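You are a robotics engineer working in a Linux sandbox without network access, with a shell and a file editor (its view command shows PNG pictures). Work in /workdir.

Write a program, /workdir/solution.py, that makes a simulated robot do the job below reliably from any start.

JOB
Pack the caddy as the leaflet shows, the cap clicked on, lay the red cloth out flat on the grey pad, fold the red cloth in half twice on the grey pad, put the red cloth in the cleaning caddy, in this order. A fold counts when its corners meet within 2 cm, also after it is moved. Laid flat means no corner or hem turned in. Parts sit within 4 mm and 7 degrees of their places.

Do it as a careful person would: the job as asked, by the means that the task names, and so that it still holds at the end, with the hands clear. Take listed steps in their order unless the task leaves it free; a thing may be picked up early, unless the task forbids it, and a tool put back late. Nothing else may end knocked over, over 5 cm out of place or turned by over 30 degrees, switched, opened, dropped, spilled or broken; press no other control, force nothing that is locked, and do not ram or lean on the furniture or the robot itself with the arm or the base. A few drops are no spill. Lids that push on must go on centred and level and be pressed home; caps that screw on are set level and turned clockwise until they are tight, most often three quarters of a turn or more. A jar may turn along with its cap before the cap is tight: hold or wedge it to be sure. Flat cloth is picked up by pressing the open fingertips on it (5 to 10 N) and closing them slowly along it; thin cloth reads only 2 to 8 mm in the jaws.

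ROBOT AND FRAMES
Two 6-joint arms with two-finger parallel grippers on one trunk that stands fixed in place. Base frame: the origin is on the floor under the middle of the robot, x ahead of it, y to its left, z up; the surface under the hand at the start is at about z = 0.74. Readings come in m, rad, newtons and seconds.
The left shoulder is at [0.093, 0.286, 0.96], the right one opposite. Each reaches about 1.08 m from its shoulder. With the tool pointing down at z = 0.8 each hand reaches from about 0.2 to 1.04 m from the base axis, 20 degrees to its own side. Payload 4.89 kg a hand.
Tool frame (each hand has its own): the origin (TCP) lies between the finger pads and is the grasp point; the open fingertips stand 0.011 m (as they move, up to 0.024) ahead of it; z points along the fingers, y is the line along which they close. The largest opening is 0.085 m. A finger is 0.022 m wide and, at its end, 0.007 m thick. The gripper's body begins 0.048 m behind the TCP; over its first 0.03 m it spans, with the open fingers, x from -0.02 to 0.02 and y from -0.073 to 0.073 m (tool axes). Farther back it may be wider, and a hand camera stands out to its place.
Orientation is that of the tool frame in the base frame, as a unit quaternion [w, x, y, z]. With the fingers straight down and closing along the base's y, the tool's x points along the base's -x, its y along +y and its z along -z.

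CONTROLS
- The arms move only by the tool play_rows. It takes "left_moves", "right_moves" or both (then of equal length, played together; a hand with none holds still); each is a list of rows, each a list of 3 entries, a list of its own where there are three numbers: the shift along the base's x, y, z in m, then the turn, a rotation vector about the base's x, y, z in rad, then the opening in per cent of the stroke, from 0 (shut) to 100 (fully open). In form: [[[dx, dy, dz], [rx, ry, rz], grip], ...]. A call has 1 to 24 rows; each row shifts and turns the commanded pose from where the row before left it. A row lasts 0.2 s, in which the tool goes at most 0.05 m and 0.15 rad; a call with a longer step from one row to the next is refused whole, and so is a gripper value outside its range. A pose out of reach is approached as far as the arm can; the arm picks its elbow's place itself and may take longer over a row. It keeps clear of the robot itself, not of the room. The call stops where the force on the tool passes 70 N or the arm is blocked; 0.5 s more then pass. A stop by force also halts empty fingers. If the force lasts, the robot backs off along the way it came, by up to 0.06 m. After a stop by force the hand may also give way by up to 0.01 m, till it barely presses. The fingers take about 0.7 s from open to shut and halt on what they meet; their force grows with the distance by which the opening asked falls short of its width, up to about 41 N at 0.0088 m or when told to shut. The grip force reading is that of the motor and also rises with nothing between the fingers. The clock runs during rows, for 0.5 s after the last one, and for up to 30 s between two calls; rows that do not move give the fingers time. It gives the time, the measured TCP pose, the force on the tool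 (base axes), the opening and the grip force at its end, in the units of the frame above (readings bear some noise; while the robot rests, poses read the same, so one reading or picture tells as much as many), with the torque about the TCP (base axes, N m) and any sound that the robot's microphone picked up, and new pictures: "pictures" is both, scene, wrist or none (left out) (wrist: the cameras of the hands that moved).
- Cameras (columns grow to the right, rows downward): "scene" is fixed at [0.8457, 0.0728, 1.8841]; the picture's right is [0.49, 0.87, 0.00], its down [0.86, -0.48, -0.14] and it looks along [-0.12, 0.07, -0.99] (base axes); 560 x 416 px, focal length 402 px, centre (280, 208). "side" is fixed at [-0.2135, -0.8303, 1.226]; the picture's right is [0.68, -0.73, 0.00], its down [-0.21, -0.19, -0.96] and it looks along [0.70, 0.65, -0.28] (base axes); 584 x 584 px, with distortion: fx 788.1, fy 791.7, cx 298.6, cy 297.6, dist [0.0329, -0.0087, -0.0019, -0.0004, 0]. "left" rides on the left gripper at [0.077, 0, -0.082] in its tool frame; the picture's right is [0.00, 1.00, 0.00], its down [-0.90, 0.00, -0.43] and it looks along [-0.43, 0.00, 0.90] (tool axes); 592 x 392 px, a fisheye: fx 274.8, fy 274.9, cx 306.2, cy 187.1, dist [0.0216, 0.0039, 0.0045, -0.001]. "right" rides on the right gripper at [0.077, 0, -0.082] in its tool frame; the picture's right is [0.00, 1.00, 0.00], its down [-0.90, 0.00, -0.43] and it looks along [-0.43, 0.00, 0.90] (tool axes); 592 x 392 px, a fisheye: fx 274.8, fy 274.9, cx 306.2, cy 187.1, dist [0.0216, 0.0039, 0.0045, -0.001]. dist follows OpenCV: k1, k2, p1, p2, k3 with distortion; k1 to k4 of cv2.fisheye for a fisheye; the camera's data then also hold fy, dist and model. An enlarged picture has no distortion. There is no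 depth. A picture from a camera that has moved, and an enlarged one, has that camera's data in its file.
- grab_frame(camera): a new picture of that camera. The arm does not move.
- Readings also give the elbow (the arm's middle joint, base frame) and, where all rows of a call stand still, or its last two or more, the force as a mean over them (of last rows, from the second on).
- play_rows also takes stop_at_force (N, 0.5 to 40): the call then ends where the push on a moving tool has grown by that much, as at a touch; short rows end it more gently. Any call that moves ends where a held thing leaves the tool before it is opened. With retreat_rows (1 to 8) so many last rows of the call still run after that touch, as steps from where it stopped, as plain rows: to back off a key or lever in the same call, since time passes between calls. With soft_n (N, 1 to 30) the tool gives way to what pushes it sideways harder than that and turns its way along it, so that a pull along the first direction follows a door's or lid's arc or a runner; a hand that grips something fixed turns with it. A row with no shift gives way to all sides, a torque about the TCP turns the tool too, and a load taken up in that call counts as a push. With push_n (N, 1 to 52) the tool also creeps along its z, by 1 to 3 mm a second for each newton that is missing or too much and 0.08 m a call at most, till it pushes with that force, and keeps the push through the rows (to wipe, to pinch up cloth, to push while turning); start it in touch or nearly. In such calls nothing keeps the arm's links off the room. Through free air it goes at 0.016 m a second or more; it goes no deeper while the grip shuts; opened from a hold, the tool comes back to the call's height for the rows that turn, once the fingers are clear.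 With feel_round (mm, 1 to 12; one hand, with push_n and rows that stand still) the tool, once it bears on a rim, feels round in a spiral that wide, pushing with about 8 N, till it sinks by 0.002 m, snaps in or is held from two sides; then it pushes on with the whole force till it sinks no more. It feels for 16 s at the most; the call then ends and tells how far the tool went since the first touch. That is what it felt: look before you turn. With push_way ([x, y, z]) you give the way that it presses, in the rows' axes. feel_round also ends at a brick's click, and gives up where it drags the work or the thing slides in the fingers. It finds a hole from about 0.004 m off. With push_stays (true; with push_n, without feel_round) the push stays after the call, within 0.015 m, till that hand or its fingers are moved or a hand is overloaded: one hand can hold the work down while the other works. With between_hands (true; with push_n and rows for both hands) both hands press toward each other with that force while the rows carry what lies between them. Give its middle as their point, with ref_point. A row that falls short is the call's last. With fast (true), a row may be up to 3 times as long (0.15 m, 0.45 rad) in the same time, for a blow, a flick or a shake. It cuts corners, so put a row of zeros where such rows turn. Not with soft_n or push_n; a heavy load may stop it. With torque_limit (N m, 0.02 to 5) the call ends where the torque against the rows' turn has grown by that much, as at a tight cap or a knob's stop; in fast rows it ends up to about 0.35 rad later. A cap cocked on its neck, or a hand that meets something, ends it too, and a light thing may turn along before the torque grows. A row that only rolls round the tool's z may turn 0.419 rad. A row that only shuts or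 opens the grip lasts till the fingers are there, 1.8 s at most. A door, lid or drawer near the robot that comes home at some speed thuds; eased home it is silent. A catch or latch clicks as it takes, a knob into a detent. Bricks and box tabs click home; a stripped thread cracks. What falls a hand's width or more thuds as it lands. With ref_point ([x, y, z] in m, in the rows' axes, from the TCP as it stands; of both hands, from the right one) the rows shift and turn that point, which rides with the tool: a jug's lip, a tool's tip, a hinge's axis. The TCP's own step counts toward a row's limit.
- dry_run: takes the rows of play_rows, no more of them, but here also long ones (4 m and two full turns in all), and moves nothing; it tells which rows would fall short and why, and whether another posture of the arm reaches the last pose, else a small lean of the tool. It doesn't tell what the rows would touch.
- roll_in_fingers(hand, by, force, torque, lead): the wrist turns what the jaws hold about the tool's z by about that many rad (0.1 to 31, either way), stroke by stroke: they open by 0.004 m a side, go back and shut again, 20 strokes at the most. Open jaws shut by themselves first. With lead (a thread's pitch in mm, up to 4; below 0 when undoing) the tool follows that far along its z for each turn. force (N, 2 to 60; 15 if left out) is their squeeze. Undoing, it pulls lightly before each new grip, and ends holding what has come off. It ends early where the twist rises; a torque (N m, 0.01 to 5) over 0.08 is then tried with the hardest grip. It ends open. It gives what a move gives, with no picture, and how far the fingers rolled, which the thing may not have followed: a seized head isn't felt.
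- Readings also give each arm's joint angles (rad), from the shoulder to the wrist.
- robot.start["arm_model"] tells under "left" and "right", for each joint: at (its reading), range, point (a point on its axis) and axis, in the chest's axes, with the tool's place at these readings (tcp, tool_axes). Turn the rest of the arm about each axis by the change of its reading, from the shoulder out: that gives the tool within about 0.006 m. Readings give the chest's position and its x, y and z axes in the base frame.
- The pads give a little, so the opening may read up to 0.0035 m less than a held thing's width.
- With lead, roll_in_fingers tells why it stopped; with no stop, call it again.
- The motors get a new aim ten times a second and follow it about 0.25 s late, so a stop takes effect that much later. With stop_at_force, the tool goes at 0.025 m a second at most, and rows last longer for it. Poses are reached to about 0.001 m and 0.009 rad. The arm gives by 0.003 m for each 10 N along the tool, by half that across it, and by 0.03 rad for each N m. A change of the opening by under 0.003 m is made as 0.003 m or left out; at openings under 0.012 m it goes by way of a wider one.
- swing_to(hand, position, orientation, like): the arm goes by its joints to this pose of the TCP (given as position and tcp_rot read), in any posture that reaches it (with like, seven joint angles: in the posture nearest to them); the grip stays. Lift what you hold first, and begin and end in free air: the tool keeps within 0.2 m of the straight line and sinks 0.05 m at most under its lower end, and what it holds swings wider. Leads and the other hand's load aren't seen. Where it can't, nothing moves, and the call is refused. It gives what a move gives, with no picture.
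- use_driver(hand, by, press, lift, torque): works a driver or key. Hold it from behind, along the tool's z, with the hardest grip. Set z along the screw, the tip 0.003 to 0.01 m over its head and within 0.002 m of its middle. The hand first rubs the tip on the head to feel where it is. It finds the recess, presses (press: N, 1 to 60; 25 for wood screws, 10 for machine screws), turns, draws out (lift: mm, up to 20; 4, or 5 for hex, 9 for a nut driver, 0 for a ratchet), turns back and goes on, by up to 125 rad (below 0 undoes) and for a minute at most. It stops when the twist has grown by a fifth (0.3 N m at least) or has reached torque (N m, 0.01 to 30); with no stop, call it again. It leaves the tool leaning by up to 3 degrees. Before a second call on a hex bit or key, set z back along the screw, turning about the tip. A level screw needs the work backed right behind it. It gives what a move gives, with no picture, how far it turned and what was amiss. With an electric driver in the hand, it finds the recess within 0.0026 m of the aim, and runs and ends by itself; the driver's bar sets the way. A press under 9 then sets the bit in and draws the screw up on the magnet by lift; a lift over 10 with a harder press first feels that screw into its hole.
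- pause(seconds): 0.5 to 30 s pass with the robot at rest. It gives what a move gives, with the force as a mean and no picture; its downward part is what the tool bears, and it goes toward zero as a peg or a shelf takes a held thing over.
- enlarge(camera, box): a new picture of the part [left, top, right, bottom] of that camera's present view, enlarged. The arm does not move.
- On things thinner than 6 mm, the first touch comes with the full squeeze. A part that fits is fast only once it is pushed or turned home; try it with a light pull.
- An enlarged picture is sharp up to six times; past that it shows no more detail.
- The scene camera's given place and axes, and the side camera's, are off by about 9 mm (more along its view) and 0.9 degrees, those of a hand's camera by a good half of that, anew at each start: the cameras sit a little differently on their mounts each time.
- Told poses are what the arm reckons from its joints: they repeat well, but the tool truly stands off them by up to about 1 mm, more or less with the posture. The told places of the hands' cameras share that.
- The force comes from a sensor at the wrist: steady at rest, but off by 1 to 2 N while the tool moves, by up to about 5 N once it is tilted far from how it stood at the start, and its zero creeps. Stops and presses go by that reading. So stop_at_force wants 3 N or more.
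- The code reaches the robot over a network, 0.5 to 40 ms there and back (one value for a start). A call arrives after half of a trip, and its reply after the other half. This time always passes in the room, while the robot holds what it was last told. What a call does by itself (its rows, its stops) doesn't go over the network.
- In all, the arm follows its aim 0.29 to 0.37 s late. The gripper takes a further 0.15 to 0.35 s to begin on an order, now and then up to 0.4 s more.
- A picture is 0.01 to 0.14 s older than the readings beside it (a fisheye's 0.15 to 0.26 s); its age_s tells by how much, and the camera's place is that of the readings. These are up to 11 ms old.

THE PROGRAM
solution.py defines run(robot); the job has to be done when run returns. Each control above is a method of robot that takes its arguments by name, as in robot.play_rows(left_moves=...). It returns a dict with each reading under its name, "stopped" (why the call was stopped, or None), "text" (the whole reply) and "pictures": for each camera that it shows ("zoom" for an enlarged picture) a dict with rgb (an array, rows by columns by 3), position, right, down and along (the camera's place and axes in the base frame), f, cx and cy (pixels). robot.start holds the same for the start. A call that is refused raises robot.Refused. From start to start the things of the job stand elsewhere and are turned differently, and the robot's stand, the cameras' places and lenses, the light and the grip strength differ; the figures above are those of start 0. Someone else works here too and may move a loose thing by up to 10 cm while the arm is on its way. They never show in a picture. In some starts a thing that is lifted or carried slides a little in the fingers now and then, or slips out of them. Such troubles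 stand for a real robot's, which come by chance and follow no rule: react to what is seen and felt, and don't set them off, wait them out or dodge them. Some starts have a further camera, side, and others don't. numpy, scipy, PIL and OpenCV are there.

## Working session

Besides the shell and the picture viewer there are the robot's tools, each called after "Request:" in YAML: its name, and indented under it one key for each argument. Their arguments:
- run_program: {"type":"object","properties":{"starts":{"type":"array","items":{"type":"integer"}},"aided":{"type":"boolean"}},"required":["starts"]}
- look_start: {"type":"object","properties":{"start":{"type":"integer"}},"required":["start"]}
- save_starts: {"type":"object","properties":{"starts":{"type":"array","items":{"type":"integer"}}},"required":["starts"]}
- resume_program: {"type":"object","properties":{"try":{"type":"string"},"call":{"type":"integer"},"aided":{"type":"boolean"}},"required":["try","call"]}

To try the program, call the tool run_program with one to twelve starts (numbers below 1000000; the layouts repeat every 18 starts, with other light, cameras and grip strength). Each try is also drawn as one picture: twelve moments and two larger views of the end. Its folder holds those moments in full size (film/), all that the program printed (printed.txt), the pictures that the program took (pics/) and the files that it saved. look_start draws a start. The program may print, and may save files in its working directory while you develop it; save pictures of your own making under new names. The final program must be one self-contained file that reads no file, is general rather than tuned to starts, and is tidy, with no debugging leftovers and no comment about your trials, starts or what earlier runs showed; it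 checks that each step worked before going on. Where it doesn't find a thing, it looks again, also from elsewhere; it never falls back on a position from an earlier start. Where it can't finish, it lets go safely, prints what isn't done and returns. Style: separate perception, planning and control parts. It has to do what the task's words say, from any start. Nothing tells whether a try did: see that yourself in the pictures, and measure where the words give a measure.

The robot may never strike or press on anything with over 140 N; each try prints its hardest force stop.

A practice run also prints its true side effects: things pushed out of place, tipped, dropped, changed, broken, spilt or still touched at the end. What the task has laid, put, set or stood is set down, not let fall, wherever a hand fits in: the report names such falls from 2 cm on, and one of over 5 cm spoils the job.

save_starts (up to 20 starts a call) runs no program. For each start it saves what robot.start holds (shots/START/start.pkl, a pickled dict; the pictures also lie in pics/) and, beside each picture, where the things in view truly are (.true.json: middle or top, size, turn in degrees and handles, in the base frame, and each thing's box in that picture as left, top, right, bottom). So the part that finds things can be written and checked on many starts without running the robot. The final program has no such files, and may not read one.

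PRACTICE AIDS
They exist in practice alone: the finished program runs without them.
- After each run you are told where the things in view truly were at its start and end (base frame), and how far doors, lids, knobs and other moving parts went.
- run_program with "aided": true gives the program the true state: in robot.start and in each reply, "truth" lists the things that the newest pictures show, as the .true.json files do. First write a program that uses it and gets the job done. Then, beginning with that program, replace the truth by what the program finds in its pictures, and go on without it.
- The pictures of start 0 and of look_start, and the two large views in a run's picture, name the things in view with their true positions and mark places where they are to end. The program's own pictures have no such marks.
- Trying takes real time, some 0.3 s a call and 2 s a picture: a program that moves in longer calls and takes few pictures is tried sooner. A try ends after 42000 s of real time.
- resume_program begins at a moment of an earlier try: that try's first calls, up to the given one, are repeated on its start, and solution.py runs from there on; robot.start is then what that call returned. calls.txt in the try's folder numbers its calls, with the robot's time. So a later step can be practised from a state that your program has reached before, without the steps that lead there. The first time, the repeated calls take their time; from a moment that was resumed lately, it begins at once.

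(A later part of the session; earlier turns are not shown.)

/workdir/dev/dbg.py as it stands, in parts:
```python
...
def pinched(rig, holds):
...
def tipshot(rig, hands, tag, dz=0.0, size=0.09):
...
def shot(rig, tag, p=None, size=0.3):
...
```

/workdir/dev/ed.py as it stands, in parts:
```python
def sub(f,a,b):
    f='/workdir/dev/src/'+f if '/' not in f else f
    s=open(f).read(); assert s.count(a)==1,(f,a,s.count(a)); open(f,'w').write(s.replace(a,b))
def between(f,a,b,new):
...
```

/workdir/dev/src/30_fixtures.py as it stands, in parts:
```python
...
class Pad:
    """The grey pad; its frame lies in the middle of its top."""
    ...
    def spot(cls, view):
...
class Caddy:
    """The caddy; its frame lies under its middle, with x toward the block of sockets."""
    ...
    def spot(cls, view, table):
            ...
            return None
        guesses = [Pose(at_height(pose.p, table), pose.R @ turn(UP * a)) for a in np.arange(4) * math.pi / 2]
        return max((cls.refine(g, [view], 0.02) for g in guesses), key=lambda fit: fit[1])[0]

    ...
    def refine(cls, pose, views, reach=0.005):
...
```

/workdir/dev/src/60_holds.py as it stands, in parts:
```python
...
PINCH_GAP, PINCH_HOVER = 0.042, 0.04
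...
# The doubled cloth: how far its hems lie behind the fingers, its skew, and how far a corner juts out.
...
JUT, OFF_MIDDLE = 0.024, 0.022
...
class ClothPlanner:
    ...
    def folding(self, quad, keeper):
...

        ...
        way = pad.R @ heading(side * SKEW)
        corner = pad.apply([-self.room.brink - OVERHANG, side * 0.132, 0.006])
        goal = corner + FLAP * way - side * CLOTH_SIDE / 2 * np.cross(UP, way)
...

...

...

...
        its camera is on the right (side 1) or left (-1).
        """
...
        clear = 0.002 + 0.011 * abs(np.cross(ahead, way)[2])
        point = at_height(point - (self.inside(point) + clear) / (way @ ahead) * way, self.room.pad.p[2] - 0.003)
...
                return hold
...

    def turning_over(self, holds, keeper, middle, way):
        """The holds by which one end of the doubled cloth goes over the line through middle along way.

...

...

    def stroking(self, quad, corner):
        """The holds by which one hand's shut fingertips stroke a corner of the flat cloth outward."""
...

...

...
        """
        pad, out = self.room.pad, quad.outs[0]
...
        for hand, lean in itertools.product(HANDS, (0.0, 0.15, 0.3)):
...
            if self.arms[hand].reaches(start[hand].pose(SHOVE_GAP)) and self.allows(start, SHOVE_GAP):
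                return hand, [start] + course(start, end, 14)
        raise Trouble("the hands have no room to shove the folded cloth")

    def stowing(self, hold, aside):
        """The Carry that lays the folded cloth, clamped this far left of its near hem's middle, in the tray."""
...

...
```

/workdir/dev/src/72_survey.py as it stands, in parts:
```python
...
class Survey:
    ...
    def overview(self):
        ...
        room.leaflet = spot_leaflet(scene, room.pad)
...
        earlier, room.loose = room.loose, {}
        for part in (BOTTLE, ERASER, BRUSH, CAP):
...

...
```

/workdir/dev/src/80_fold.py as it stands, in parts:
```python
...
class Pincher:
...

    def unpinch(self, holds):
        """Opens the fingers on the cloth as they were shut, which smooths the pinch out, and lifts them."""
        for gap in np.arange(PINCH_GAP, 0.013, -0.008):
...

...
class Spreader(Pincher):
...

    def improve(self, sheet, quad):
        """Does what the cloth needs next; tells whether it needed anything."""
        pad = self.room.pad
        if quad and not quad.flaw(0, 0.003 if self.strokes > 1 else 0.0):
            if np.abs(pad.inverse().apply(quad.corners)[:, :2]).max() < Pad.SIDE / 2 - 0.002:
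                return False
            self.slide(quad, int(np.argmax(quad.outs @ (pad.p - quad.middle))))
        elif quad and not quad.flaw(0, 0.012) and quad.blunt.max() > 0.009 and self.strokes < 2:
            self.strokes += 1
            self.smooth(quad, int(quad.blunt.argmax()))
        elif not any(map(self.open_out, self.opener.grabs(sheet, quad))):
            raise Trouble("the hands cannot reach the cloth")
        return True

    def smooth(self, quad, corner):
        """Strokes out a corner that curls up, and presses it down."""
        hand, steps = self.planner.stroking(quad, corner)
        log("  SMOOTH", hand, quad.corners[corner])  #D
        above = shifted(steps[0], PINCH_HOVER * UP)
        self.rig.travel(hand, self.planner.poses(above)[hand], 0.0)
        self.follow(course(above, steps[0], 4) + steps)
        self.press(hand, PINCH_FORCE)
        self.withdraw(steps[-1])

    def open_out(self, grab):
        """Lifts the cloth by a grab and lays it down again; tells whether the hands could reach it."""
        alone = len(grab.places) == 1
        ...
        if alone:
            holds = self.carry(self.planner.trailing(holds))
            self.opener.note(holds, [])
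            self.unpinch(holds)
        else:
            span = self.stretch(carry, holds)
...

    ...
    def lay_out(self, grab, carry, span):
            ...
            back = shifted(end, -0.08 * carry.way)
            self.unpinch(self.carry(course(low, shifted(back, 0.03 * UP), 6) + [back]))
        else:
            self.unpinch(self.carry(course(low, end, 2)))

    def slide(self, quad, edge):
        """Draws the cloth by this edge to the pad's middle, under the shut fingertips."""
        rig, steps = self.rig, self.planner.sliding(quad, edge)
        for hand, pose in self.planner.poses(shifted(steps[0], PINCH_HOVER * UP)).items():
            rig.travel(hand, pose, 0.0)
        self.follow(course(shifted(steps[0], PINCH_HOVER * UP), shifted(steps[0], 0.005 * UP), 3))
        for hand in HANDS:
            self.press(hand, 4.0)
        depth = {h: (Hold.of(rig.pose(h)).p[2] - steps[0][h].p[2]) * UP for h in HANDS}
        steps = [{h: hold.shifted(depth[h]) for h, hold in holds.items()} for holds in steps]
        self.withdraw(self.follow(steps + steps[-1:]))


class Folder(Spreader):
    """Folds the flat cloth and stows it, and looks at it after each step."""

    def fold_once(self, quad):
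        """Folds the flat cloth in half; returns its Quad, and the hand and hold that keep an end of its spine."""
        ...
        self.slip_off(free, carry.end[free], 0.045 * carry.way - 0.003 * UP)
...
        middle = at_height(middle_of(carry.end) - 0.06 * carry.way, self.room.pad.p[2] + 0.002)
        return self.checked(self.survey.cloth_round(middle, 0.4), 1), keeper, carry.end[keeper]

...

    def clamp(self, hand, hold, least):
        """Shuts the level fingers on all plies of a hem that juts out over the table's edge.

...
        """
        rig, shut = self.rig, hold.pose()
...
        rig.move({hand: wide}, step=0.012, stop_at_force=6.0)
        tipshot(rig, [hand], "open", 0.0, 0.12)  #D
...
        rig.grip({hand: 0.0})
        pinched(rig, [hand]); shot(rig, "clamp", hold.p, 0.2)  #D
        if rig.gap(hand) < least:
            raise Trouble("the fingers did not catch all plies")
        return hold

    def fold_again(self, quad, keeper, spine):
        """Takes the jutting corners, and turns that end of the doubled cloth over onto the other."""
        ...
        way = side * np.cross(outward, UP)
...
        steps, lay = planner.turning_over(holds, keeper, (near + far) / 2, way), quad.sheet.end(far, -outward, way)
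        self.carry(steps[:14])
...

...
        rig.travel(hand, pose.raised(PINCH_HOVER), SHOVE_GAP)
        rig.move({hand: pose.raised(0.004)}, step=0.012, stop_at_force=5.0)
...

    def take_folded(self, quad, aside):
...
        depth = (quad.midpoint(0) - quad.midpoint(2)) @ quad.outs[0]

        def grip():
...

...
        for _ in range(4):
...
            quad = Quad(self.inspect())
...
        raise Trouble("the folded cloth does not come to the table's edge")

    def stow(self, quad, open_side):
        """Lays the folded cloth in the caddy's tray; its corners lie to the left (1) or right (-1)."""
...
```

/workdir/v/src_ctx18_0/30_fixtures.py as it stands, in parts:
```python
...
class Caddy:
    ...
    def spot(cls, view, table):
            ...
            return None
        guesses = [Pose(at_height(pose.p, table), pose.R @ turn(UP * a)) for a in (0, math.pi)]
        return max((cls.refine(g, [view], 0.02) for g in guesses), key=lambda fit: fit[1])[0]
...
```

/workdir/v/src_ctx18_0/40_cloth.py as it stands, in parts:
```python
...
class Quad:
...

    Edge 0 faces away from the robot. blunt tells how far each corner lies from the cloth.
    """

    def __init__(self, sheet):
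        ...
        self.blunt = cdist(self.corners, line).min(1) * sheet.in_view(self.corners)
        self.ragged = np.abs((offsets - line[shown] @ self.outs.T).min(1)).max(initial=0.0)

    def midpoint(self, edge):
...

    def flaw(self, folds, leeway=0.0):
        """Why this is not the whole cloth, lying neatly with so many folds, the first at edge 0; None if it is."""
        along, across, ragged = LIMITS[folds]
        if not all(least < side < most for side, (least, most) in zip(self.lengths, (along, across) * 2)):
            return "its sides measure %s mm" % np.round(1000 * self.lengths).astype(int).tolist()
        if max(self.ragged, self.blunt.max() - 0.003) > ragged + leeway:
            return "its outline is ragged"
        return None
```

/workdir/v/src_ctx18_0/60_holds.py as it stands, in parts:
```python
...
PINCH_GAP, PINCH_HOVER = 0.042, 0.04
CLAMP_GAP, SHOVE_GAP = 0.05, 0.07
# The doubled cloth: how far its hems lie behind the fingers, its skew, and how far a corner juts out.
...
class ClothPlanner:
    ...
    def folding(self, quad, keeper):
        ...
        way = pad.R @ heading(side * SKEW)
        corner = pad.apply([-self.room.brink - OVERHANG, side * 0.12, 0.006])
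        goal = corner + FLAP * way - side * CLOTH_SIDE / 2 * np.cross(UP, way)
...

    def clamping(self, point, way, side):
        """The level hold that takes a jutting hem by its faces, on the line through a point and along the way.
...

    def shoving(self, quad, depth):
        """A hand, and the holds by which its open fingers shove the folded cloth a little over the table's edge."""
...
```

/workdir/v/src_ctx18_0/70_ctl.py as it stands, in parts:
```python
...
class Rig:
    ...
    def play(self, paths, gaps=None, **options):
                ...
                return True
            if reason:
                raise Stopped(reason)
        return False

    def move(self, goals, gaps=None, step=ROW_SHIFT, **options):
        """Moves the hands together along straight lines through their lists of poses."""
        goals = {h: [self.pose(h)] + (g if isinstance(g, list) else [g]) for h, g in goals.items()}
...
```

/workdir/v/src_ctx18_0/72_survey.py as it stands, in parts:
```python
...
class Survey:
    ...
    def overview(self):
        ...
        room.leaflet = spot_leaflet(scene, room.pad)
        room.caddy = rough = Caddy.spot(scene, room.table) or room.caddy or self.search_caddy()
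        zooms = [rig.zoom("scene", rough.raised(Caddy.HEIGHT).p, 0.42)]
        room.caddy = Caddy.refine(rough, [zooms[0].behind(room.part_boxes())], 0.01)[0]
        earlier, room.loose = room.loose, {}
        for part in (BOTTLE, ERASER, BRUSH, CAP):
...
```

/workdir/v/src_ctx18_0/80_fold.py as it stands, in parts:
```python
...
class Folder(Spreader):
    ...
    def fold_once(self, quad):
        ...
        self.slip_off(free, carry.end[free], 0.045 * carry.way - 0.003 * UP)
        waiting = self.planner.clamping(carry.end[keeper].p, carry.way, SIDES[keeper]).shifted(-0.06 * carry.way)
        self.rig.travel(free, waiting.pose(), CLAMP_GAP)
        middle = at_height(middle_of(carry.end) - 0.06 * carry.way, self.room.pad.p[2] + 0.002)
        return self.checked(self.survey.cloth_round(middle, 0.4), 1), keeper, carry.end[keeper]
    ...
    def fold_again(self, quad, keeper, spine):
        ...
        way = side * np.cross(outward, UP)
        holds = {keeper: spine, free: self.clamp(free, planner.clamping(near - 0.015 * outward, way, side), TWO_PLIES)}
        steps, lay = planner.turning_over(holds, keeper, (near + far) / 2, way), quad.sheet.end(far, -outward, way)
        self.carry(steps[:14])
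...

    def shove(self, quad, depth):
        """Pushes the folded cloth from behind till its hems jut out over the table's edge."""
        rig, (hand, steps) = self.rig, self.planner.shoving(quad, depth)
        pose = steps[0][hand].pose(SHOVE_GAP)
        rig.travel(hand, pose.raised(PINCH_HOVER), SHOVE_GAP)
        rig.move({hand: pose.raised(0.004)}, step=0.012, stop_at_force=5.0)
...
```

```bash
cd /workdir/dev; cp -r src ../v/src_ctx18_0; cat > /tmp/e10.py <<'EOF'
import sys; sys.path.insert(0,'/workdir/dev')
from ed import *
# ---- clamp
between('60_holds.py','    def clamping(self, point, way, side):','    def turning_over(', '''    def clamping(self, hand, point, way, side):
        """The hold that takes a jutting hem by its faces, on the line through a point and along the way.

        It is as level as the arm allows, and its fingertips all but meet the table's flank;
        its camera is on the right (side 1) or left (-1).
        """
        ahead, arm = self.room.pad.R[:, 0], self.arms[hand]
        clear = 0.002 + 0.011 * abs(np.cross(ahead, way)[2])
        point = at_height(point - (self.inside(point) + clear) / (way @ ahead) * way, self.room.pad.p[2] - 0.003)
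        for dip in np.arange(0.0, 0.51, 0.05):
            hold = Hold(point, bearing(way) + side * math.pi / 2, (math.pi / 2 - dip) * np.cross(way, UP))
            if all(arm.reaches(hold.shifted(-back * way - 0.006 * UP).pose(), 0.006) for back in (0.0, CLAMP_RUN)):
                return hold
        raise Trouble("the %s hand does not reach the cloth's hem" % hand)

''')
sub('60_holds.py','CLAMP_GAP, SHOVE_GAP = 0.05, 0.07','CLAMP_GAP, CLAMP_RUN, SHOVE_GAP = 0.05, 0.05, 0.07')
sub('60_holds.py','side * 0.12, 0.006])','side * 0.132, 0.006])')
between('80_fold.py','    def clamp(self, hand, hold, least):','    def fold_again(','''    def clamp(self, hand, hold, least):
        """Shuts the level fingers on all plies of a hem that juts out over the table's edge.

        The lower finger draws back as it rises, so that it straightens a drooping ply.
        """
        rig, shut = self.rig, hold.pose()
        wide, way = shut.raised(-0.006), unit(at_height(shut.R[:, 2], 0.0))
        rig.travel(hand, wide.shifted(-CLAMP_RUN * way), CLAMP_GAP)
        rig.move({hand: wide}, step=0.012, stop_at_force=6.0)
        tipshot(rig, [hand], "open", 0.0, 0.12)  #D
        rows = np.arange(1, 15)
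        gaps = np.interp(rows, (0, 7, 11, 14), (CLAMP_GAP, 0.024, 0.022, 0.014))
        rises, backs = np.interp(rows, (0, 9), (-0.006, 0.0)), np.interp(rows, (1, 8, 9, 12), (0, 0.008, 0.008, 0))
        rig.play({hand: [shut.shifted(rise * UP - back * way) for rise, back in zip(rises, backs)]}, {hand: gaps})
        rig.grip({hand: 0.0})
        pinched(rig, [hand]); shot(rig, "clamp", hold.p, 0.2)  #D
        if rig.gap(hand) < least:
            raise Trouble("the fingers did not catch all plies")
        return hold

''')
sub('80_fold.py','''        waiting = self.planner.clamping(carry.end[keeper].p, carry.way, SIDES[keeper]).shifted(-0.06 * carry.way)
        self.rig.travel(free, waiting.pose(), CLAMP_GAP)
''','''        waiting = self.planner.clamping(free, carry.end[keeper].p, carry.way, SIDES[keeper])
        self.rig.travel(free, waiting.shifted(-CLAMP_RUN * carry.way).pose(), CLAMP_GAP)
''')
sub('80_fold.py','''        holds = {keeper: spine, free: self.clamp(free, planner.clamping(near - 0.015 * outward, way, side), TWO_PLIES)}
''','''        corners = self.clamp(free, planner.clamping(free, near - 0.015 * outward, way, side), TWO_PLIES)
        holds = {keeper: spine, free: corners}
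''')
# ---- shove
between('60_holds.py','    def shoving(self, quad, depth):','    def stowing(','''    def shoving(self, quad, grip, way, jut):
        """A hand, and the holds by which its open fingers shove the folded cloth from behind.

        The cloth turns in line with the way, and the grip point of its hems comes to jut out this far.
        """
        pad, out = self.room.pad, quad.outs[0]
        swing, mean = turn(UP * (bearing(way) - bearing(out))), unit(out + way)
        middle = quad.midpoint(0) - CLOTH_SIDE / 4 * out
        back = at_height(quad.midpoint(0) + 0.011 * out, pad.p[2])
        run = (self.inside(middle + swing @ (grip - middle)) + jut) / (mean @ pad.R[:, 0])
        goal = middle + swing @ (back - middle) - run * mean
        for hand, lean in itertools.product(HANDS, (0.0, 0.15, 0.3)):
            start, end = ({hand: Hold(point, bearing(facing), lean * np.cross(facing, UP))}
                          for point, facing in ((back + 0.01 * out, out), (goal, way)))
            if self.arms[hand].reaches(start[hand].pose(SHOVE_GAP)) and self.allows(start, SHOVE_GAP):
                return hand, [start] + course(start, end, 14)
        raise Trouble("the hands have no room to shove the folded cloth")

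''')
sub('80_fold.py','''    def shove(self, quad, depth):
        """Pushes the folded cloth from behind till its hems jut out over the table's edge."""
        rig, (hand, steps) = self.rig, self.planner.shoving(quad, depth)
        pose = steps[0][hand].pose(SHOVE_GAP)
''','''    def shove(self, hand, steps):
        """Sets the open fingers on the pad behind the folded cloth, and takes them through the holds."""
        rig, pose = self.rig, steps[0][hand].pose(SHOVE_GAP)
''')
between('80_fold.py','    def take_folded(','    def stow(','''    def take_folded(self, quad, aside):
        """Brings the folded cloth's hems over the table's edge and clamps them, this far left of their middle."""
        depth = (quad.midpoint(0) - quad.midpoint(2)) @ quad.outs[0]

        def grip():
            return quad.midpoint(0) + aside * np.cross(UP, quad.outs[0]) - depth * quad.outs[0]

        way, dent = self.room.pad.R[:, 0], 0.004
        for _ in range(4):
            self.shove(*self.planner.shoving(quad, grip(), way, JUT + dent))
            quad = Quad(self.inspect())
            way, short = quad.outs[0], self.planner.inside(grip()) + JUT
            log("  jut", JUT - short, "skew", math.degrees(bearing(way)))  #D
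            if short < 0.009:
                return self.clamp("right", self.planner.clamping("right", grip(), way, -1), FOUR_PLIES)
            dent = min(dent + short / 3, 0.01)
        raise Trouble("the folded cloth does not come to the table's edge")

''')
# ---- overview
sub('72_survey.py','''        room.caddy = rough = Caddy.spot(scene, room.table) or room.caddy or self.search_caddy()
        zooms = [rig.zoom("scene", rough.raised(Caddy.HEIGHT).p, 0.42)]
        room.caddy = Caddy.refine(rough, [zooms[0].behind(room.part_boxes())], 0.01)[0]
''','''        guesses = list(filter(None, [Caddy.spot(scene, room.table), room.caddy])) or [self.search_caddy()]
        zooms, fits = [rig.zoom("scene", guesses[0].raised(Caddy.HEIGHT).p, 0.42)], []
        for room.caddy in guesses:
            fits.append(Caddy.refine(room.caddy, [zooms[0].behind(room.part_boxes())], 0.01))
        log("  caddy fits", [round(fit[1], 2) for fit in fits])  #D
        room.caddy = max(fits, key=lambda fit: fit[1])[0]
''')
sub('30_fixtures.py','''for a in (0, math.pi)]''','''for a in np.arange(4) * math.pi / 2]''')
EOF
python3 /tmp/e10.py; grep -n "out of reach" ../runs/047_start4[06]/log.txt | head -5; grep -n "84 N" -B6 ../runs/047_start40/log.txt | cut -c1-260 | head -30
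```

```text
../runs/047_start40/log.txt:729:    t1403.8 22  r [ 0.5365 -0.1382  0.7788] gap 50.4 gf 0 F [-0.2 -1.7  1.4]  ['right hand out of reach, approached as far as the arm can: row 19 (row 19: joint 4 at its end (1 is at the shoulder); short by 0.008 m and 0.035 rad)', 'stops so far: 1, the hardest at 84 N']
../runs/047_start40/log.txt:730:    t1404.7 6 {'stop_at_force': 6.0} r [ 0.5396 -0.1344  0.7758] gap 50.4 gf 0 F [-0.7 -1.9  1.6]  ['right hand out of reach, approached as far as the arm can: row 1 (row 1: joint 4 at its end (1 is at the shoulder); short by 0.005 m and 0.035 rad)', 'stops so far: 1, the hardest at 84 N']
../runs/047_start40/log.txt:733:    t1407.5 6  r [ 0.534  -0.1334  0.7785] gap 50.4 gf 0 F [-0.2 -1.7  1.4]  ['right hand out of reach, approached as far as the arm can: row 1 (row 1: joint 4 at its end (1 is at the shoulder); short by 0.008 m and 0.0 rad)', 'stops so far: 1, the hardest at 84 N']
../runs/047_start46/log.txt:642:    t923.5 22  r [ 0.5352 -0.1304  0.7756] gap 49.6 gf 0 F [ 3.7 -2.3 -2.5]  ['right hand out of reach, approached as far as the arm can: row 20 (row 20: joint 4 at its end (1 is at the shoulder); short by 0.021 m and 0.122 rad)']
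../runs/047_start46/log.txt:643:    t925.6 6 {'stop_at_force': 6.0} r [ 0.5404 -0.121   0.77  ] gap 49.6 gf 0 F [ 2.7 -1.8 -2.9]  ['right hand out of reach, approached as far as the arm can: row 2 (row 2: joint 4 at its end (1 is at the shoulder); short by 0.009 m and 0.07 rad)']
394-  HUNG span 0.209 l gap 2.3 gf 27 corner3 in tool [-25. -10.   9.] r gap 2.1 gf 27 corner2 in tool [-20. -21. -10.] [array([ 1.2, -2.1,  0.5]), array([0.1, 1.3, 0.4])]
395-    t726.8 24  l [0.6288 0.1591 0.7819] gap 2.3 gf 27 F [ 1.2 -0.5  1.5] r [ 0.636  -0.0533  0.782 ] gap 2.1 gf 26 F [-0.1  0.2  0. ]  
396-  extent [np.float64(0.251), np.float64(0.235), np.float64(0.223)] True
397-SHEET 21  area 0.625 true 0.7 [[868, 103, 752], [849, -83, 745], [620, -78, 766], [622, 131, 753]] hems ['225/188', '201/162', '158/84'] t728 real 2890
398-  QUAD [[860, -91], [868, 145], [608, 174], [620, -95]] len [236. 262. 269. 240.] blunt [9. 6. 0. 0.] ragged 8
399-    t729.0 2  l [0.6301 0.1574 0.7779] gap 2.3 gf 27 F [-0.9 -1.3 20. ] r [ 0.6371 -0.053   0.7702] gap 2.1 gf 27 F [-0.3 -0.5  1.1]  
400:    t730.0 8  l [0.6298 0.1581 0.7712] gap 17.7 gf 0 F [0.  0.6 4.2] r [ 0.6378 -0.0525  0.7705] gap 17.9 gf 0 F [ 0.1 -0.6  0.3] STOP stopped in row 2 (left hand): the force on the tool passed its limit at 84 N (the readings are from after the stop); the 
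401:TROUBLE stopped in row 2 (left hand): the force on the tool passed its limit at 84 N (the readings are from after the stop); the commanded pose is now the measured one
402:    t731.2 1  l [0.63   0.1579 0.7708] gap 29.6 gf 0 F [1.  0.3 2.4]  ['stops so far: 1, the hardest at 84 N']
403:    t733.0 6  l [0.6295 0.1582 0.8404] gap 29.6 gf 0 F [0.3 0.2 0.8]  ['stops so far: 1, the hardest at 84 N']
404:    t736.6 14  l [0.4504 0.4999 1.05  ] gap 29.6 gf 0 F [ 0.7 -0.1  0.4]  ['stops so far: 1, the hardest at 84 N']
405:    t737.9 1  r [ 0.6379 -0.0524  0.7704] gap 29.9 gf 0 F [ 0.  -0.6 -0.3]  ['stops so far: 1, the hardest at 84 N']
406:    t739.7 6  r [ 0.6386 -0.0565  0.8405] gap 29.9 gf 0 F [ 0.1 -0.4 -0.8]  ['stops so far: 1, the hardest at 84 N']
407:    t743.1 14  r [ 0.4492 -0.4997  1.0501] gap 29.9 gf 0 F [ 0.  -0.1 -0.2]  ['stops so far: 1, the hardest at 84 N']
408-overview caddy err [-0.5 -0.6 -0.8] yaw 0.1/-90.0 heap (array([0.735 , 0.04  , 0.7696]), array([0.1275, 0.1325, 0.03  ]))
409-SHEET 22  area 0.757 true 0.76 [[861, 96, 747], [850, -86, 745], [601, -83, 754], [612, 126, 758]] hems ['264/232', '243/181', '180/168', '257/163'] t744 real 2982
410-  QUAD [[860, -91], [868, 144], [591, 179], [607, -90]] len [235. 279. 270. 253.] blunt [9. 5. 0. 7.] ragged 14
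411-  PLAN cost 0.0 way [-1. -0. -0.]  l [ 0.636 -0.056  0.746] yaw -0.16 lean 0.00 draw 3 -> [0.644 0.131 0.746] swing -1.56 lean 0.00 r [ 0.827 -0.058  0.746] yaw 0.15 lean 0.09 draw 3 -> [ 0.645 -0.06   0.746] swing -1.56 lean 0.00
412:    t749.5 17  r [ 0.8306 -0.0594  0.8078] gap 42.1 gf 0 F [-0.3 -0.2  0. ]  ['stops so far: 1, the hardest at 84 N']
413:    t754.4 17  l [ 0.6364 -0.059   0.8071] gap 41.6 gf 0 F [ 0.4 -0.4  0.5]  ['stops so far: 1, the hardest at 84 N']
414:    t756.4 4 {'stop_at_force': 5.0} l [ 0.6353 -0.0592  0.7732] gap 41.6 gf 0 F [ 0.3 -0.4  1.4]  ['stops so far: 1, the hardest at 84 N']
415:    t758.2 6 {'push_n': 7.0} l [ 0.6353 -0.0595  0.7677] gap 41.6 gf 0 F [0.2 0.3 5.7]  ['stops so far: 1, the hardest at 84 N']
416:    t760.1 6 {'push_n': 7.0} l [ 0.6353 -0.0598  0.7675] gap 42.1 gf 1 F [-0.7  0.2  8. ]  ['stops so far: 1, the hardest at 84 N']
417-  press left F 8.0 off -3 z 0.7459
418:    t762.0 4 {'stop_at_force': 5.0} r [ 0.8294 -0.0607  0.7744] gap 42.1 gf 0 F [-0.3 -0.2 -0.3]  ['stops so far: 1, the hardest at 84 N']
419:    t763.8 6 {'push_n': 7.0} r [ 0.8306 -0.0607  0.7674] gap 42.4 gf 1 F [-1.9 -1.   7.7]  ['stops so far: 1, the hardest at 84 N']
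420-  press right F 7.7 off 16 z 0.7459
421:    t775.1 13  l [ 0.636  -0.0574  0.7697] gap 3.9 gf 5 F [ 0.  -1.1  7. ] r [ 0.8306 -0.0581  0.7696] gap 3.6 gf 4 F [-0.6 -1.5  5.9]  ['stops so far: 1, the hardest at 84 N']
422:    t778.0 4  l [ 0.6352 -0.0567  0.7849] gap 2.3 gf 27 F [0.6 0.1 1.1] r [ 0.8293 -0.0579  0.7835] gap 2.9 gf 3 F [ 0.2 -0.1 -0.8]  ['stops so far: 1, the hardest at 84 N']
423-  PINCHED ['l gap 2.3 gf 27', 'r gap 2.9 gf 3']
```

```bash
cd /workdir/runs; for n in 48 47 40 51; do echo "=== $n"; awk '/CHECKPOINT brush/{f=1} f' 047_start$n/log.txt | awk '/CHECKPOINT flat/{print; exit} {print}' | grep -E "^SHEET|QUAD|SMOOTH|PLAN|extent|CHECK" | awk '/extent/{skip=2; next} skip>0 && /SHEET|QUAD/{skip--; next} {print}' | sed -E 's/hems.*\] t/ t/; s/QUAD \[\[.*\]\] len/len/; s/PLAN cost.*/PLAN/' | cut -c1-150 | paste -sd' ' | sed 's/SHEET/\nSHEET/g'; done
```

```text
=== 48
CHECKPOINT brush t 349.6 pics 62 real 568 
SHEET 1  area 0.196 true 0.21 [[725, 362, 741], [812, 322, 746], [712, 166, 741], [714, 314, 741]]  t354 real 575   len [176.  94. 238. 115.] blunt [34.  9. 26. 14.] ragged 33   PLAN 
SHEET 4  area 0.263 true 0.29 [[771, 95, 745], [809, 22, 747], [578, -35, 739], [589, 111, 741]]  t413 real 962   len [ 34. 184. 157. 196.] blunt [4. 2. 0. 1.] ragged 45   PLAN 
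SHEET 7  area 0.281 true 0.3 [[743, 127, 756], [829, 7, 746], [705, -169, 745], [699, -45, 745]]  t468 real 1403   len [267. 122. 240. 144.] blunt [13. 14.  1. 52.] ragged 45   PLAN 
SHEET 10  area 0.414 true 0.43 [[760, 68, 758], [635, -30, 753], [757, -61, 760], [871, 88, 745]]  t523 real 1631   len [201. 186. 233. 198.] blunt [ 3. 11. 12.  0.] ragged 30   PLAN 
SHEET 13  area 0.374 true 0.39 [[632, 146, 742], [873, 87, 746], [766, -35, 745], [654, -29, 752]]  t582 real 1881   len [151. 239. 191. 253.] blunt [83. 13. 19.  2.] ragged 78   PLAN 
SHEET 16  area 0.509 true 0.61 [[682, -3, 745], [645, 180, 741], [790, -6, 745], [629, -165, 772]]  t636 real 2163   len [106. 201. 417. 282.] blunt [ 4. 23.  0.  0.] ragged 21   PLAN 
SHEET 19  area 0.632 true 0.69 [[775, -158, 746], [784, 132, 745], [584, 147, 654], [595, -110, 644]]  t693 real 2467   len [291. 204. 285. 184.] blunt [ 3. 14.  0.  0.] ragged 11 
SHEET 20  area 0.963 true 0.97 [[923, -181, 746], [913, 109, 745], [627, 111, 745], [630, -152, 745]]  t722 real 2577   len [295. 296. 276. 297.] blunt [ 6. 10.  2.  1.] ragged 8   PLAN 
SHEET 23  area 0.573 true 0.63 [[578, -180, 654], [582, 106, 615], [743, 157, 744], [783, -107, 759]]  t778 real 2920   len [278. 152. 299. 199.] blunt [1. 2. 0. 0.] ragged 3 
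SHEET 24  area 0.985 true 0.97 [[631, -185, 745], [634, 110, 747], [925, 112, 748], [923, -155, 758]]  t806 real 3023   len [282. 296. 301. 298.] blunt [2. 1. 6. 6.] ragged 6   PLAN 
SHEET 27  area 0.677 true 0.73 [[590, -166, 666], [584, 118, 657], [794, 136, 748], [800, -132, 759]]  t860 real 3257   len [279. 200. 297. 211.] blunt [1. 1. 0. 0.] ragged 3 
SHEET 28  area 0.987 true 0.97 [[630, -181, 745], [633, 108, 746], [926, 112, 748], [923, -156, 759]]  t888 real 3335   len [284. 295. 301. 299.] blunt [4. 0. 6. 7.] ragged 6   PLAN 
SHEET 31  area 0.686 true 0.74 [[593, -168, 670], [583, 117, 656], [793, 138, 748], [804, -130, 759]]  t942 real 3586   len [280. 200. 298. 216.] blunt [1. 1. 0. 0.] ragged 4 
SHEET 32  area 0.990 true 0.97 [[632, -183, 745], [634, 108, 745], [926, 113, 748], [924, -157, 759]]  t972 real 3672   len [286. 294. 301. 299.] blunt [4. 0. 5. 7.] ragged 6   PLAN 
SHEET 35  area 0.664 true 0.73 [[591, 111, 659], [797, 98, 745], [783, -193, 748], [567, -173, 663]]  t1026 real 3881   len [291. 207. 295. 189.] blunt [0. 5. 0. 0.] ragged 5 
SHEET 36  area 0.983 true 0.98 [[629, 108, 745], [923, 110, 746], [927, -184, 747], [654, -183, 760]]  t1056 real 3954   len [293. 302. 298. 281.] blunt [1. 3. 8. 1.] ragged 9   PLAN 
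SHEET 39  area 0.727 true 0.76 [[808, 152, 745], [805, -141, 746], [589, -139, 668], [567, 133, 673]]  t1113 real 4179   len [296. 218. 293. 213.] blunt [4. 6. 0. 0.] ragged 4 
SHEET 40  area 0.996 true 0.98 [[923, 115, 745], [922, -181, 747], [631, -178, 751], [630, 96, 761]]  t1143 real 4262   len [298. 299. 290. 295.] blunt [ 2.  5. 12.  3.] ragged 11   SMOOTH left [0.6293 0.1102 0.7454] 
SHEET 41  area 0.993 true 0.97 [[907, 130, 745], [909, -165, 747], [619, -166, 751], [614, 111, 761]]  t1158 real 4301   len [299. 298. 290. 292.] blunt [ 2.  5. 10.  4.] ragged 9   SMOOTH left [0.6143 0.1224 0.7454] 
SHEET 42  area 0.994 true 1.0 [[892, 145, 745], [897, -150, 747], [607, -154, 751], [599, 123, 761]]  t1173 real 4343   len [298. 298. 291. 293.] blunt [2. 6. 0. 3.] ragged 9 
SHEET 43  area 0.995 true 0.98 [[923, 116, 745], [923, -179, 748], [632, -177, 751], [630, 101, 761]]  t1202 real 4414   len [297. 298. 290. 295.] blunt [2. 5. 9. 3.] ragged 8 CHECKPOINT flat t 1201.6 pics 136 real 4414
=== 47
CHECKPOINT brush t 315.5 pics 55 real 567 
SHEET 1  area 0.224 true 0.24 [[736, 497, 741], [810, 466, 748], [704, 312, 741], [726, 472, 756]]  t320 real 575   len [185. 139. 195. 128.] blunt [18. 25. 28. 18.] ragged 25   PLAN 
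SHEET 4  area 0.567 true 0.59 [[828, 249, 745], [784, 82, 745], [620, -39, 748], [600, 245, 752]]  t378 real 829   len [145. 249. 285. 276.] blunt [16. 12.  0.  0.] ragged 17   PLAN 
SHEET 7  area 0.429 true 0.44 [[743, 193, 747], [791, 178, 745], [643, -38, 751], [800, 85, 745]]  t438 real 1269   len [242. 230. 164. 245.] blunt [30. 29.  0.  9.] ragged 43   PLAN 
SHEET 10  area 0.460 true 0.47 [[842, 202, 748], [717, 142, 745], [660, -15, 750], [663, 252, 747]]  t500 real 1581   len [295. 225. 237. 160.] blunt [86.  7. 10.  0.] ragged 73   PLAN 
SHEET 13  area 0.609 true 0.61 [[630, 223, 745], [873, 196, 745], [803, -64, 745], [600, 19, 745]]  t558 real 1851   len [262. 229. 230. 215.] blunt [0. 7. 8. 7.] ragged 23   PLAN 
SHEET 16  area 0.676 true 0.74 [[585, -72, 664], [607, 209, 682], [797, 223, 751], [796, -65, 765]]  t615 real 2139   len [293. 205. 285. 205.] blunt [0. 2. 0. 0.] ragged 15 
SHEET 17  area 0.977 true 0.97 [[628, -77, 749], [637, 211, 747], [924, 214, 748], [919, -75, 762]]  t645 real 2222   len [297. 297. 286. 293.] blunt [0. 4. 8. 1.] ragged 11   PLAN 
SHEET 20  area 0.581 true 0.64 [[811, -9, 749], [589, -45, 713], [578, 215, 683], [814, 192, 761]]  t704 real 2556   len [247. 225. 216. 213.] blunt [2. 4. 0. 0.] ragged 24 
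SHEET 21  area 0.808 true 0.8 [[934, -17, 746], [690, -77, 745], [635, 195, 752], [922, 188, 763]]  t737 real 2675   len [238. 302. 249. 294.] blunt [ 3.  5. 10. 31.] ragged 23   PLAN 
SHEET 24  area 0.688 true 0.74 [[794, 233, 748], [802, -60, 745], [576, -74, 670], [589, 212, 654]]  t795 real 3027   len [291. 198. 293. 213.] blunt [7. 1. 0. 0.] ragged 7 
SHEET 25  area 0.995 true 0.98 [[927, 212, 748], [919, -81, 745], [629, -78, 754], [631, 211, 747]]  t826 real 3106   len [292. 294. 296. 298.] blunt [6. 0. 4. 5.] ragged 5 CHECKPOINT flat t 826.5 pics 95 real 3106
=== 40
CHECKPOINT brush t 321.0 pics 57 real 525 
SHEET 1  area 0.159 true 0.16 [[771, 365, 745], [838, 308, 743], [728, 152, 745], [765, 315, 785]]  t325 real 533   len [211.  69. 230.  83.] blunt [33.  9. 11.  9.] ragged 28   PLAN 
SHEET 4  area 0.254 true 0.25 [[748, 183, 763], [795, 109, 745], [705, -84, 745], [648, -26, 746]]  t392 real 952   len [248.  97. 221. 134.] blunt [13.  7.  8.  4.] ragged 31   PLAN 
SHEET 7  area 0.565 true 0.58 [[676, 170, 782], [810, 114, 745], [719, -150, 748], [579, 9, 743]]  t446 real 1375   len [282. 191. 288. 165.] blunt [35.  4. 10.  0.] ragged 24   PLAN 
SHEET 10  area 0.671 true 0.67 [[864, 122, 750], [665, 164, 747], [634, -118, 748], [769, -116, 746]]  t497 real 1581   len [283. 228. 288. 190.] blunt [26.  6.  2.  5.] ragged 20   PLAN 
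SHEET 13  area 0.729 true 0.73 [[675, 180, 747], [812, 145, 753], [852, -132, 756], [640, -96, 746]]  t555 real 1821   len [291. 202. 297. 250.] blunt [20.  1. 13.  2.] ragged 16   PLAN 
SHEET 16  area 0.700 true 0.7 [[884, 125, 755], [866, -42, 748], [615, -75, 755], [610, 123, 747]]  t616 real 2116   len [205. 290. 244. 267.] blunt [ 3. 13.  0.  5.] ragged 15   PLAN 
SHEET 19  area 0.679 true 0.68 [[617, 203, 786], [819, 198, 741], [840, -71, 755], [656, -72, 759]]  t680 real 2520   len [302. 202. 289. 205.] blunt [14.  1.  0.  2.] ragged 22   PLAN 
SHEET 22  area 0.757 true 0.76 [[861, 96, 747], [850, -86, 745], [601, -83, 754], [612, 126, 758]]  t744 real 2982   len [235. 279. 270. 253.] blunt [9. 5. 0. 7.] ragged 14   PLAN 
SHEET 25  area 0.688 true 0.76 [[800, -114, 749], [586, -99, 668], [587, 186, 670], [803, 179, 757]]  t807 real 3291   len [292. 207. 291. 205.] blunt [2. 3. 0. 0.] ragged 4 
SHEET 26  area 0.993 true 0.99 [[921, -132, 749], [630, -121, 745], [631, 168, 750], [924, 161, 758]]  t838 real 3379   len [293. 297. 294. 294.] blunt [1. 2. 2. 6.] ragged 4 CHECKPOINT flat t 838.1 pics 95 real 3379
=== 51
CHECKPOINT brush t 318.1 pics 59 real 511 
SHEET 1  area 0.210 true 0.22 [[760, 228, 741], [833, 201, 749], [728, 27, 745], [720, 173, 742]]  t322 real 519   len [178. 130. 228. 137.] blunt [22. 28. 35. 27.] ragged 58   PLAN 
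SHEET 4  area 0.241 true 0.24 [[698, -2, 770], [780, -28, 747], [694, -257, 745], [635, -128, 745]]  t377 real 930   len [265. 139. 213. 105.] blunt [ 3. 19. 63.  1.] ragged 58   PLAN 
SHEET 7  area 0.275 true 0.29 [[663, 102, 741], [767, 32, 745], [710, -133, 745], [685, -19, 745]]  t459 real 1532   len [248. 109. 291. 129.] blunt [41. 10.  8. 19.] ragged 51   PLAN 
SHEET 10  area 0.541 true 0.55 [[615, 77, 757], [810, -113, 745], [618, -262, 745], [686, -141, 745]]  t515 real 1776   len [319. 294. 133. 297.] blunt [42. 17. 22. 19.] ragged 19   PLAN 
SHEET 13  area 0.621 true 0.68 [[573, 18, 654], [528, -245, 695], [782, -283, 762], [745, -38, 746]]  t575 real 2073   len [296. 204. 264. 197.] blunt [ 4. 35.  0.  0.] ragged 26 
SHEET 14  area 0.985 true 0.97 [[630, 17, 748], [633, -275, 754], [924, -281, 745], [879, -36, 746]]  t607 real 2165   len [292. 296. 295. 298.] blunt [ 3. 32.  4.  6.] ragged 24   PLAN 
SHEET 17  area 0.727 true 0.78 [[578, -226, 667], [805, -224, 753], [805, 67, 742], [610, 33, 683]]  t670 real 2476   len [295. 216. 293. 214.] blunt [3. 5. 0. 0.] ragged 4 
SHEET 18  area 1.010 true 0.99 [[632, -279, 751], [927, -274, 752], [923, 18, 745], [629, 11, 745]]  t698 real 2575   len [294. 298. 298. 299.] blunt [1. 3. 3. 7.] ragged 5 CHECKPOINT flat t 698.1 pics 88 real 2575
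```

```bash
cd /workdir/dev; cat > /tmp/e11.py <<'EOF'
import sys; sys.path.insert(0,'/workdir/dev')
from ed import *
# ---- Quad
sub('40_cloth.py','''    Edge 0 faces away from the robot. blunt tells how far each corner lies from the cloth.
''','''    Edge 0 faces away from the robot. blunt tells how far each corner lies from the cloth,
    and lacking adds by how much an obtuse corner falls short of a square's.
''')
sub('40_cloth.py','''        self.ragged = np.abs((offsets - line[shown] @ self.outs.T).min(1)).max(initial=0.0)
''','''        self.lacking = self.blunt + CLOTH_SIDE * np.maximum((self.outs * np.roll(self.outs, 1, 0)).sum(1), 0.0)
        self.rim, self.strays = line[shown], np.abs((offsets - line[shown] @ self.outs.T).min(1))
        self.ragged = self.strays.max(initial=0.0)  #D
''')
between('40_cloth.py','    def flaw(self, folds, leeway=0.0):',None,'''    def flaw(self, folds, leeway=0.0):
        """Why this is not the whole cloth, lying neatly with so many folds; None if it is.

        The first fold lies at edge 0; while it is the only one, a hand holds it and it may be uneven.
        """
        along, across, ragged = LIMITS[folds]
        if not all(least - leeway < side < most for side, (least, most) in zip(self.lengths, (along, across) * 2)):
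            return "its sides measure %s mm" % np.round(1000 * self.lengths).astype(int).tolist()
        points, misses = np.vstack([self.rim, self.corners]), np.append(self.strays, self.blunt - 0.003)
        if misses[(points - self.middle) @ self.outs[0] < (0.035 if folds == 1 else 1.0)].max() > ragged + leeway:
            return "its outline is ragged"
        return None
''')
# ---- wringing
between('60_holds.py','    def stroking(self, quad, corner):','    def shoving(','''    def wringing(self, quad, corner):
        """The holds by which one hand draws the flat cloth away from under the other's shut fingertips.

        Those stay just over the cloth, so that a corner that is turned in passes under them and unrolls.
        """
        tip, lack = at_height(quad.corners[corner], self.room.pad.p[2]), quad.lacking[corner]
        out = unit(quad.outs[corner] + quad.outs[corner - 1])
        still, grip = tip - (0.026 + 1.2 * lack) * out + 0.0035 * UP, tip - 0.35 * out
        order = 1 if out @ self.room.pad.R[:, 1] > 0 else -1
        for hands, yaw in itertools.product((HANDS[::order], HANDS[::-order]), (0.0, 0.6, -0.6, 1.5)):
            start = {hands[0]: Hold(still, wrap(bearing(out) + math.pi / 2, math.pi)),
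                     hands[1]: Hold(grip, SIDES[hands[1]] * yaw)}
            end = {**start, hands[1]: start[hands[1]].shifted(-(0.02 + 1.4 * lack) * out)}
            steps = [start] + [{h: start[h].toward(end[h], t) for h in hands} for t in np.arange(1, 13) / 12]
            if all(map(self.allows, steps + [shifted(start, PINCH_HOVER * UP), shifted(end, PINCH_HOVER * UP)])):
                return hands, steps
        raise Trouble("the hands have no room to smooth the cloth")

''')
between('80_fold.py','    def improve(self, sheet, quad):','    def open_out(','''    def improve(self, sheet, quad):
        """Does what the cloth needs next; tells whether it needed anything."""
        pad = self.room.pad
        flat = quad and not quad.flaw(0)
        if (quad and self.strokes < 2 and not quad.flaw(0, 0.014)
                and (quad.blunt.max() > 0.0085 or not flat and quad.lacking.max() > 0.012)):
            self.strokes += 1
            self.smooth(quad, int(quad.lacking.argmax()))
        elif flat:
            if np.abs(pad.inverse().apply(quad.corners)[:, :2]).max() < Pad.SIDE / 2 - 0.002:
                return False
            self.slide(quad, int(np.argmax(quad.outs @ (pad.p - quad.middle))))
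        elif not any(map(self.open_out, self.opener.grabs(sheet, quad))):
            raise Trouble("the hands cannot reach the cloth")
        return True

    def smooth(self, quad, corner):
        """Unrolls a corner that is turned in, and presses it down."""
        (ironing, drawing), steps = self.planner.wringing(quad, corner)
        log("  SMOOTH", ironing, quad.corners[corner], quad.lacking)  #D
        holds = self.drag(steps, [drawing])
        shot(self.rig, "wrung", holds[ironing].p, 0.15)  #D
        self.press(ironing, PINCH_FORCE)
        self.withdraw(holds)

''')
between('80_fold.py','    def slide(self, quad, edge):','class Folder(','''    def slide(self, quad, edge):
        """Draws the cloth by this edge to the pad's middle."""
        self.withdraw(self.drag(self.planner.sliding(quad, edge), HANDS))

    def drag(self, steps, pressing):
        """Takes the shut fingertips through the holds, with these hands pressed on the cloth."""
        rig, above = self.rig, shifted(steps[0], PINCH_HOVER * UP)
        for hand, pose in sorted(self.planner.poses(above).items(), key=lambda item: -item[1].p[0]):
            rig.travel(hand, pose, 0.0)
        self.follow(course(above, {h: hold.shifted(0.005 * (h in pressing) * UP) for h, hold in steps[0].items()}, 4))
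        for hand in pressing:
            self.press(hand, 4.0)
        depth = {h: (Hold.of(rig.pose(h)).p[2] - steps[0][h].p[2]) * UP for h in HANDS}
        return self.follow([{h: hold.shifted(depth[h]) for h, hold in holds.items()} for holds in steps + steps[-1:]])


''')
# ---- laying down by touch
sub('80_fold.py','''            self.unpinch(self.carry(course(low, shifted(back, 0.03 * UP), 6) + [back]))
        else:
            self.unpinch(self.carry(course(low, end, 2)))
''','''            self.lay_down(self.carry(course(low, shifted(back, 0.03 * UP), 6)), back)
        else:
            self.lay_down(low, end)
''')
sub('80_fold.py','''    def unpinch(self, holds):
''','''    def lay_down(self, holds, end):
        """Lowers the pinched cloth to the end holds, or till a hand bears on it, and lets it go."""
        self.carry(course(holds, end, 3), stop_at_force=8.0)
        self.unpinch({h: hold.shifted(max(Hold.of(self.rig.pose(h)).p[2] - hold.p[2], 0.0) * UP)
                      for h, hold in end.items()})

    def unpinch(self, holds):
''')
sub('80_fold.py','''            holds = self.carry(self.planner.trailing(holds))
            self.opener.note(holds, [])
            self.unpinch(holds)
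''','''            *steps, end = self.planner.trailing(holds)
            self.opener.note(end, [])
            self.lay_down(self.carry(steps), end)
''')
# ---- out of reach, budget
sub('70_ctl.py','''            if reason:
                raise Stopped(reason)
''','''            if reason:
                raise Stopped(reason)
            if np.linalg.norm(max((self.pose(h).p - last[h].p for h in paths), key=np.linalg.norm)) > 0.012 \\
                    and "out of reach" in self.reading["text"]:
                raise Stopped("a pose was out of reach")
''')
EOF
python3 /tmp/e11.py; grep -c "out of reach" ../runs/047_*/log.txt; grep -h "out of reach" ../runs/047_*/log.txt | sed -E 's/.*\[.(left|right) hand out/\1/' | cut -c1-220 | head -20
```

```text
../runs/047_start36/log.txt:0
../runs/047_start39/log.txt:0
../runs/047_start40/log.txt:3
../runs/047_start41/log.txt:0
../runs/047_start42/log.txt:0
../runs/047_start43/log.txt:2
../runs/047_start44/log.txt:0
../runs/047_start46/log.txt:6
../runs/047_start47/log.txt:0
../runs/047_start48/log.txt:0
../runs/047_start51/log.txt:0
../runs/047_start53/log.txt:0
right of reach, approached as far as the arm can: row 19 (row 19: joint 4 at its end (1 is at the shoulder); short by 0.008 m and 0.035 rad)', 'stops so far: 1, the hardest at 84 N']
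right of reach, approached as far as the arm can: row 1 (row 1: joint 4 at its end (1 is at the shoulder); short by 0.005 m and 0.035 rad)', 'stops so far: 1, the hardest at 84 N']
right of reach, approached as far as the arm can: row 1 (row 1: joint 4 at its end (1 is at the shoulder); short by 0.008 m and 0.0 rad)', 'stops so far: 1, the hardest at 84 N']
right of reach, approached as far as the arm can: row 23 (row 23: joint 4 at its end (1 is at the shoulder); short by 0.018 m and 0.122 rad)']
right of reach, approached as far as the arm can: row 1 (row 1: joint 4 at its end (1 is at the shoulder); short by 0.004 m and 0.017 rad)']
right of reach, approached as far as the arm can: row 20 (row 20: joint 4 at its end (1 is at the shoulder); short by 0.021 m and 0.122 rad)']
right of reach, approached as far as the arm can: row 2 (row 2: joint 4 at its end (1 is at the shoulder); short by 0.009 m and 0.07 rad)']
right of reach, approached as far as the arm can: row 1 (row 1: joint 4 at its end (1 is at the shoulder); short by 0.008 m and 0.0 rad)']
right of reach, approached as far as the arm can: row 19 (row 19: joint 4 at its end (1 is at the shoulder); short by 0.006 m and 0.035 rad)']
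right of reach, approached as far as the arm can: row 1 (row 1: joint 4 at its end (1 is at the shoulder); short by 0.005 m and 0.035 rad)']
right of reach, approached as far as the arm can: row 1 (row 1: joint 4 at its end (1 is at the shoulder); short by 0.008 m and 0.0 rad)']
```

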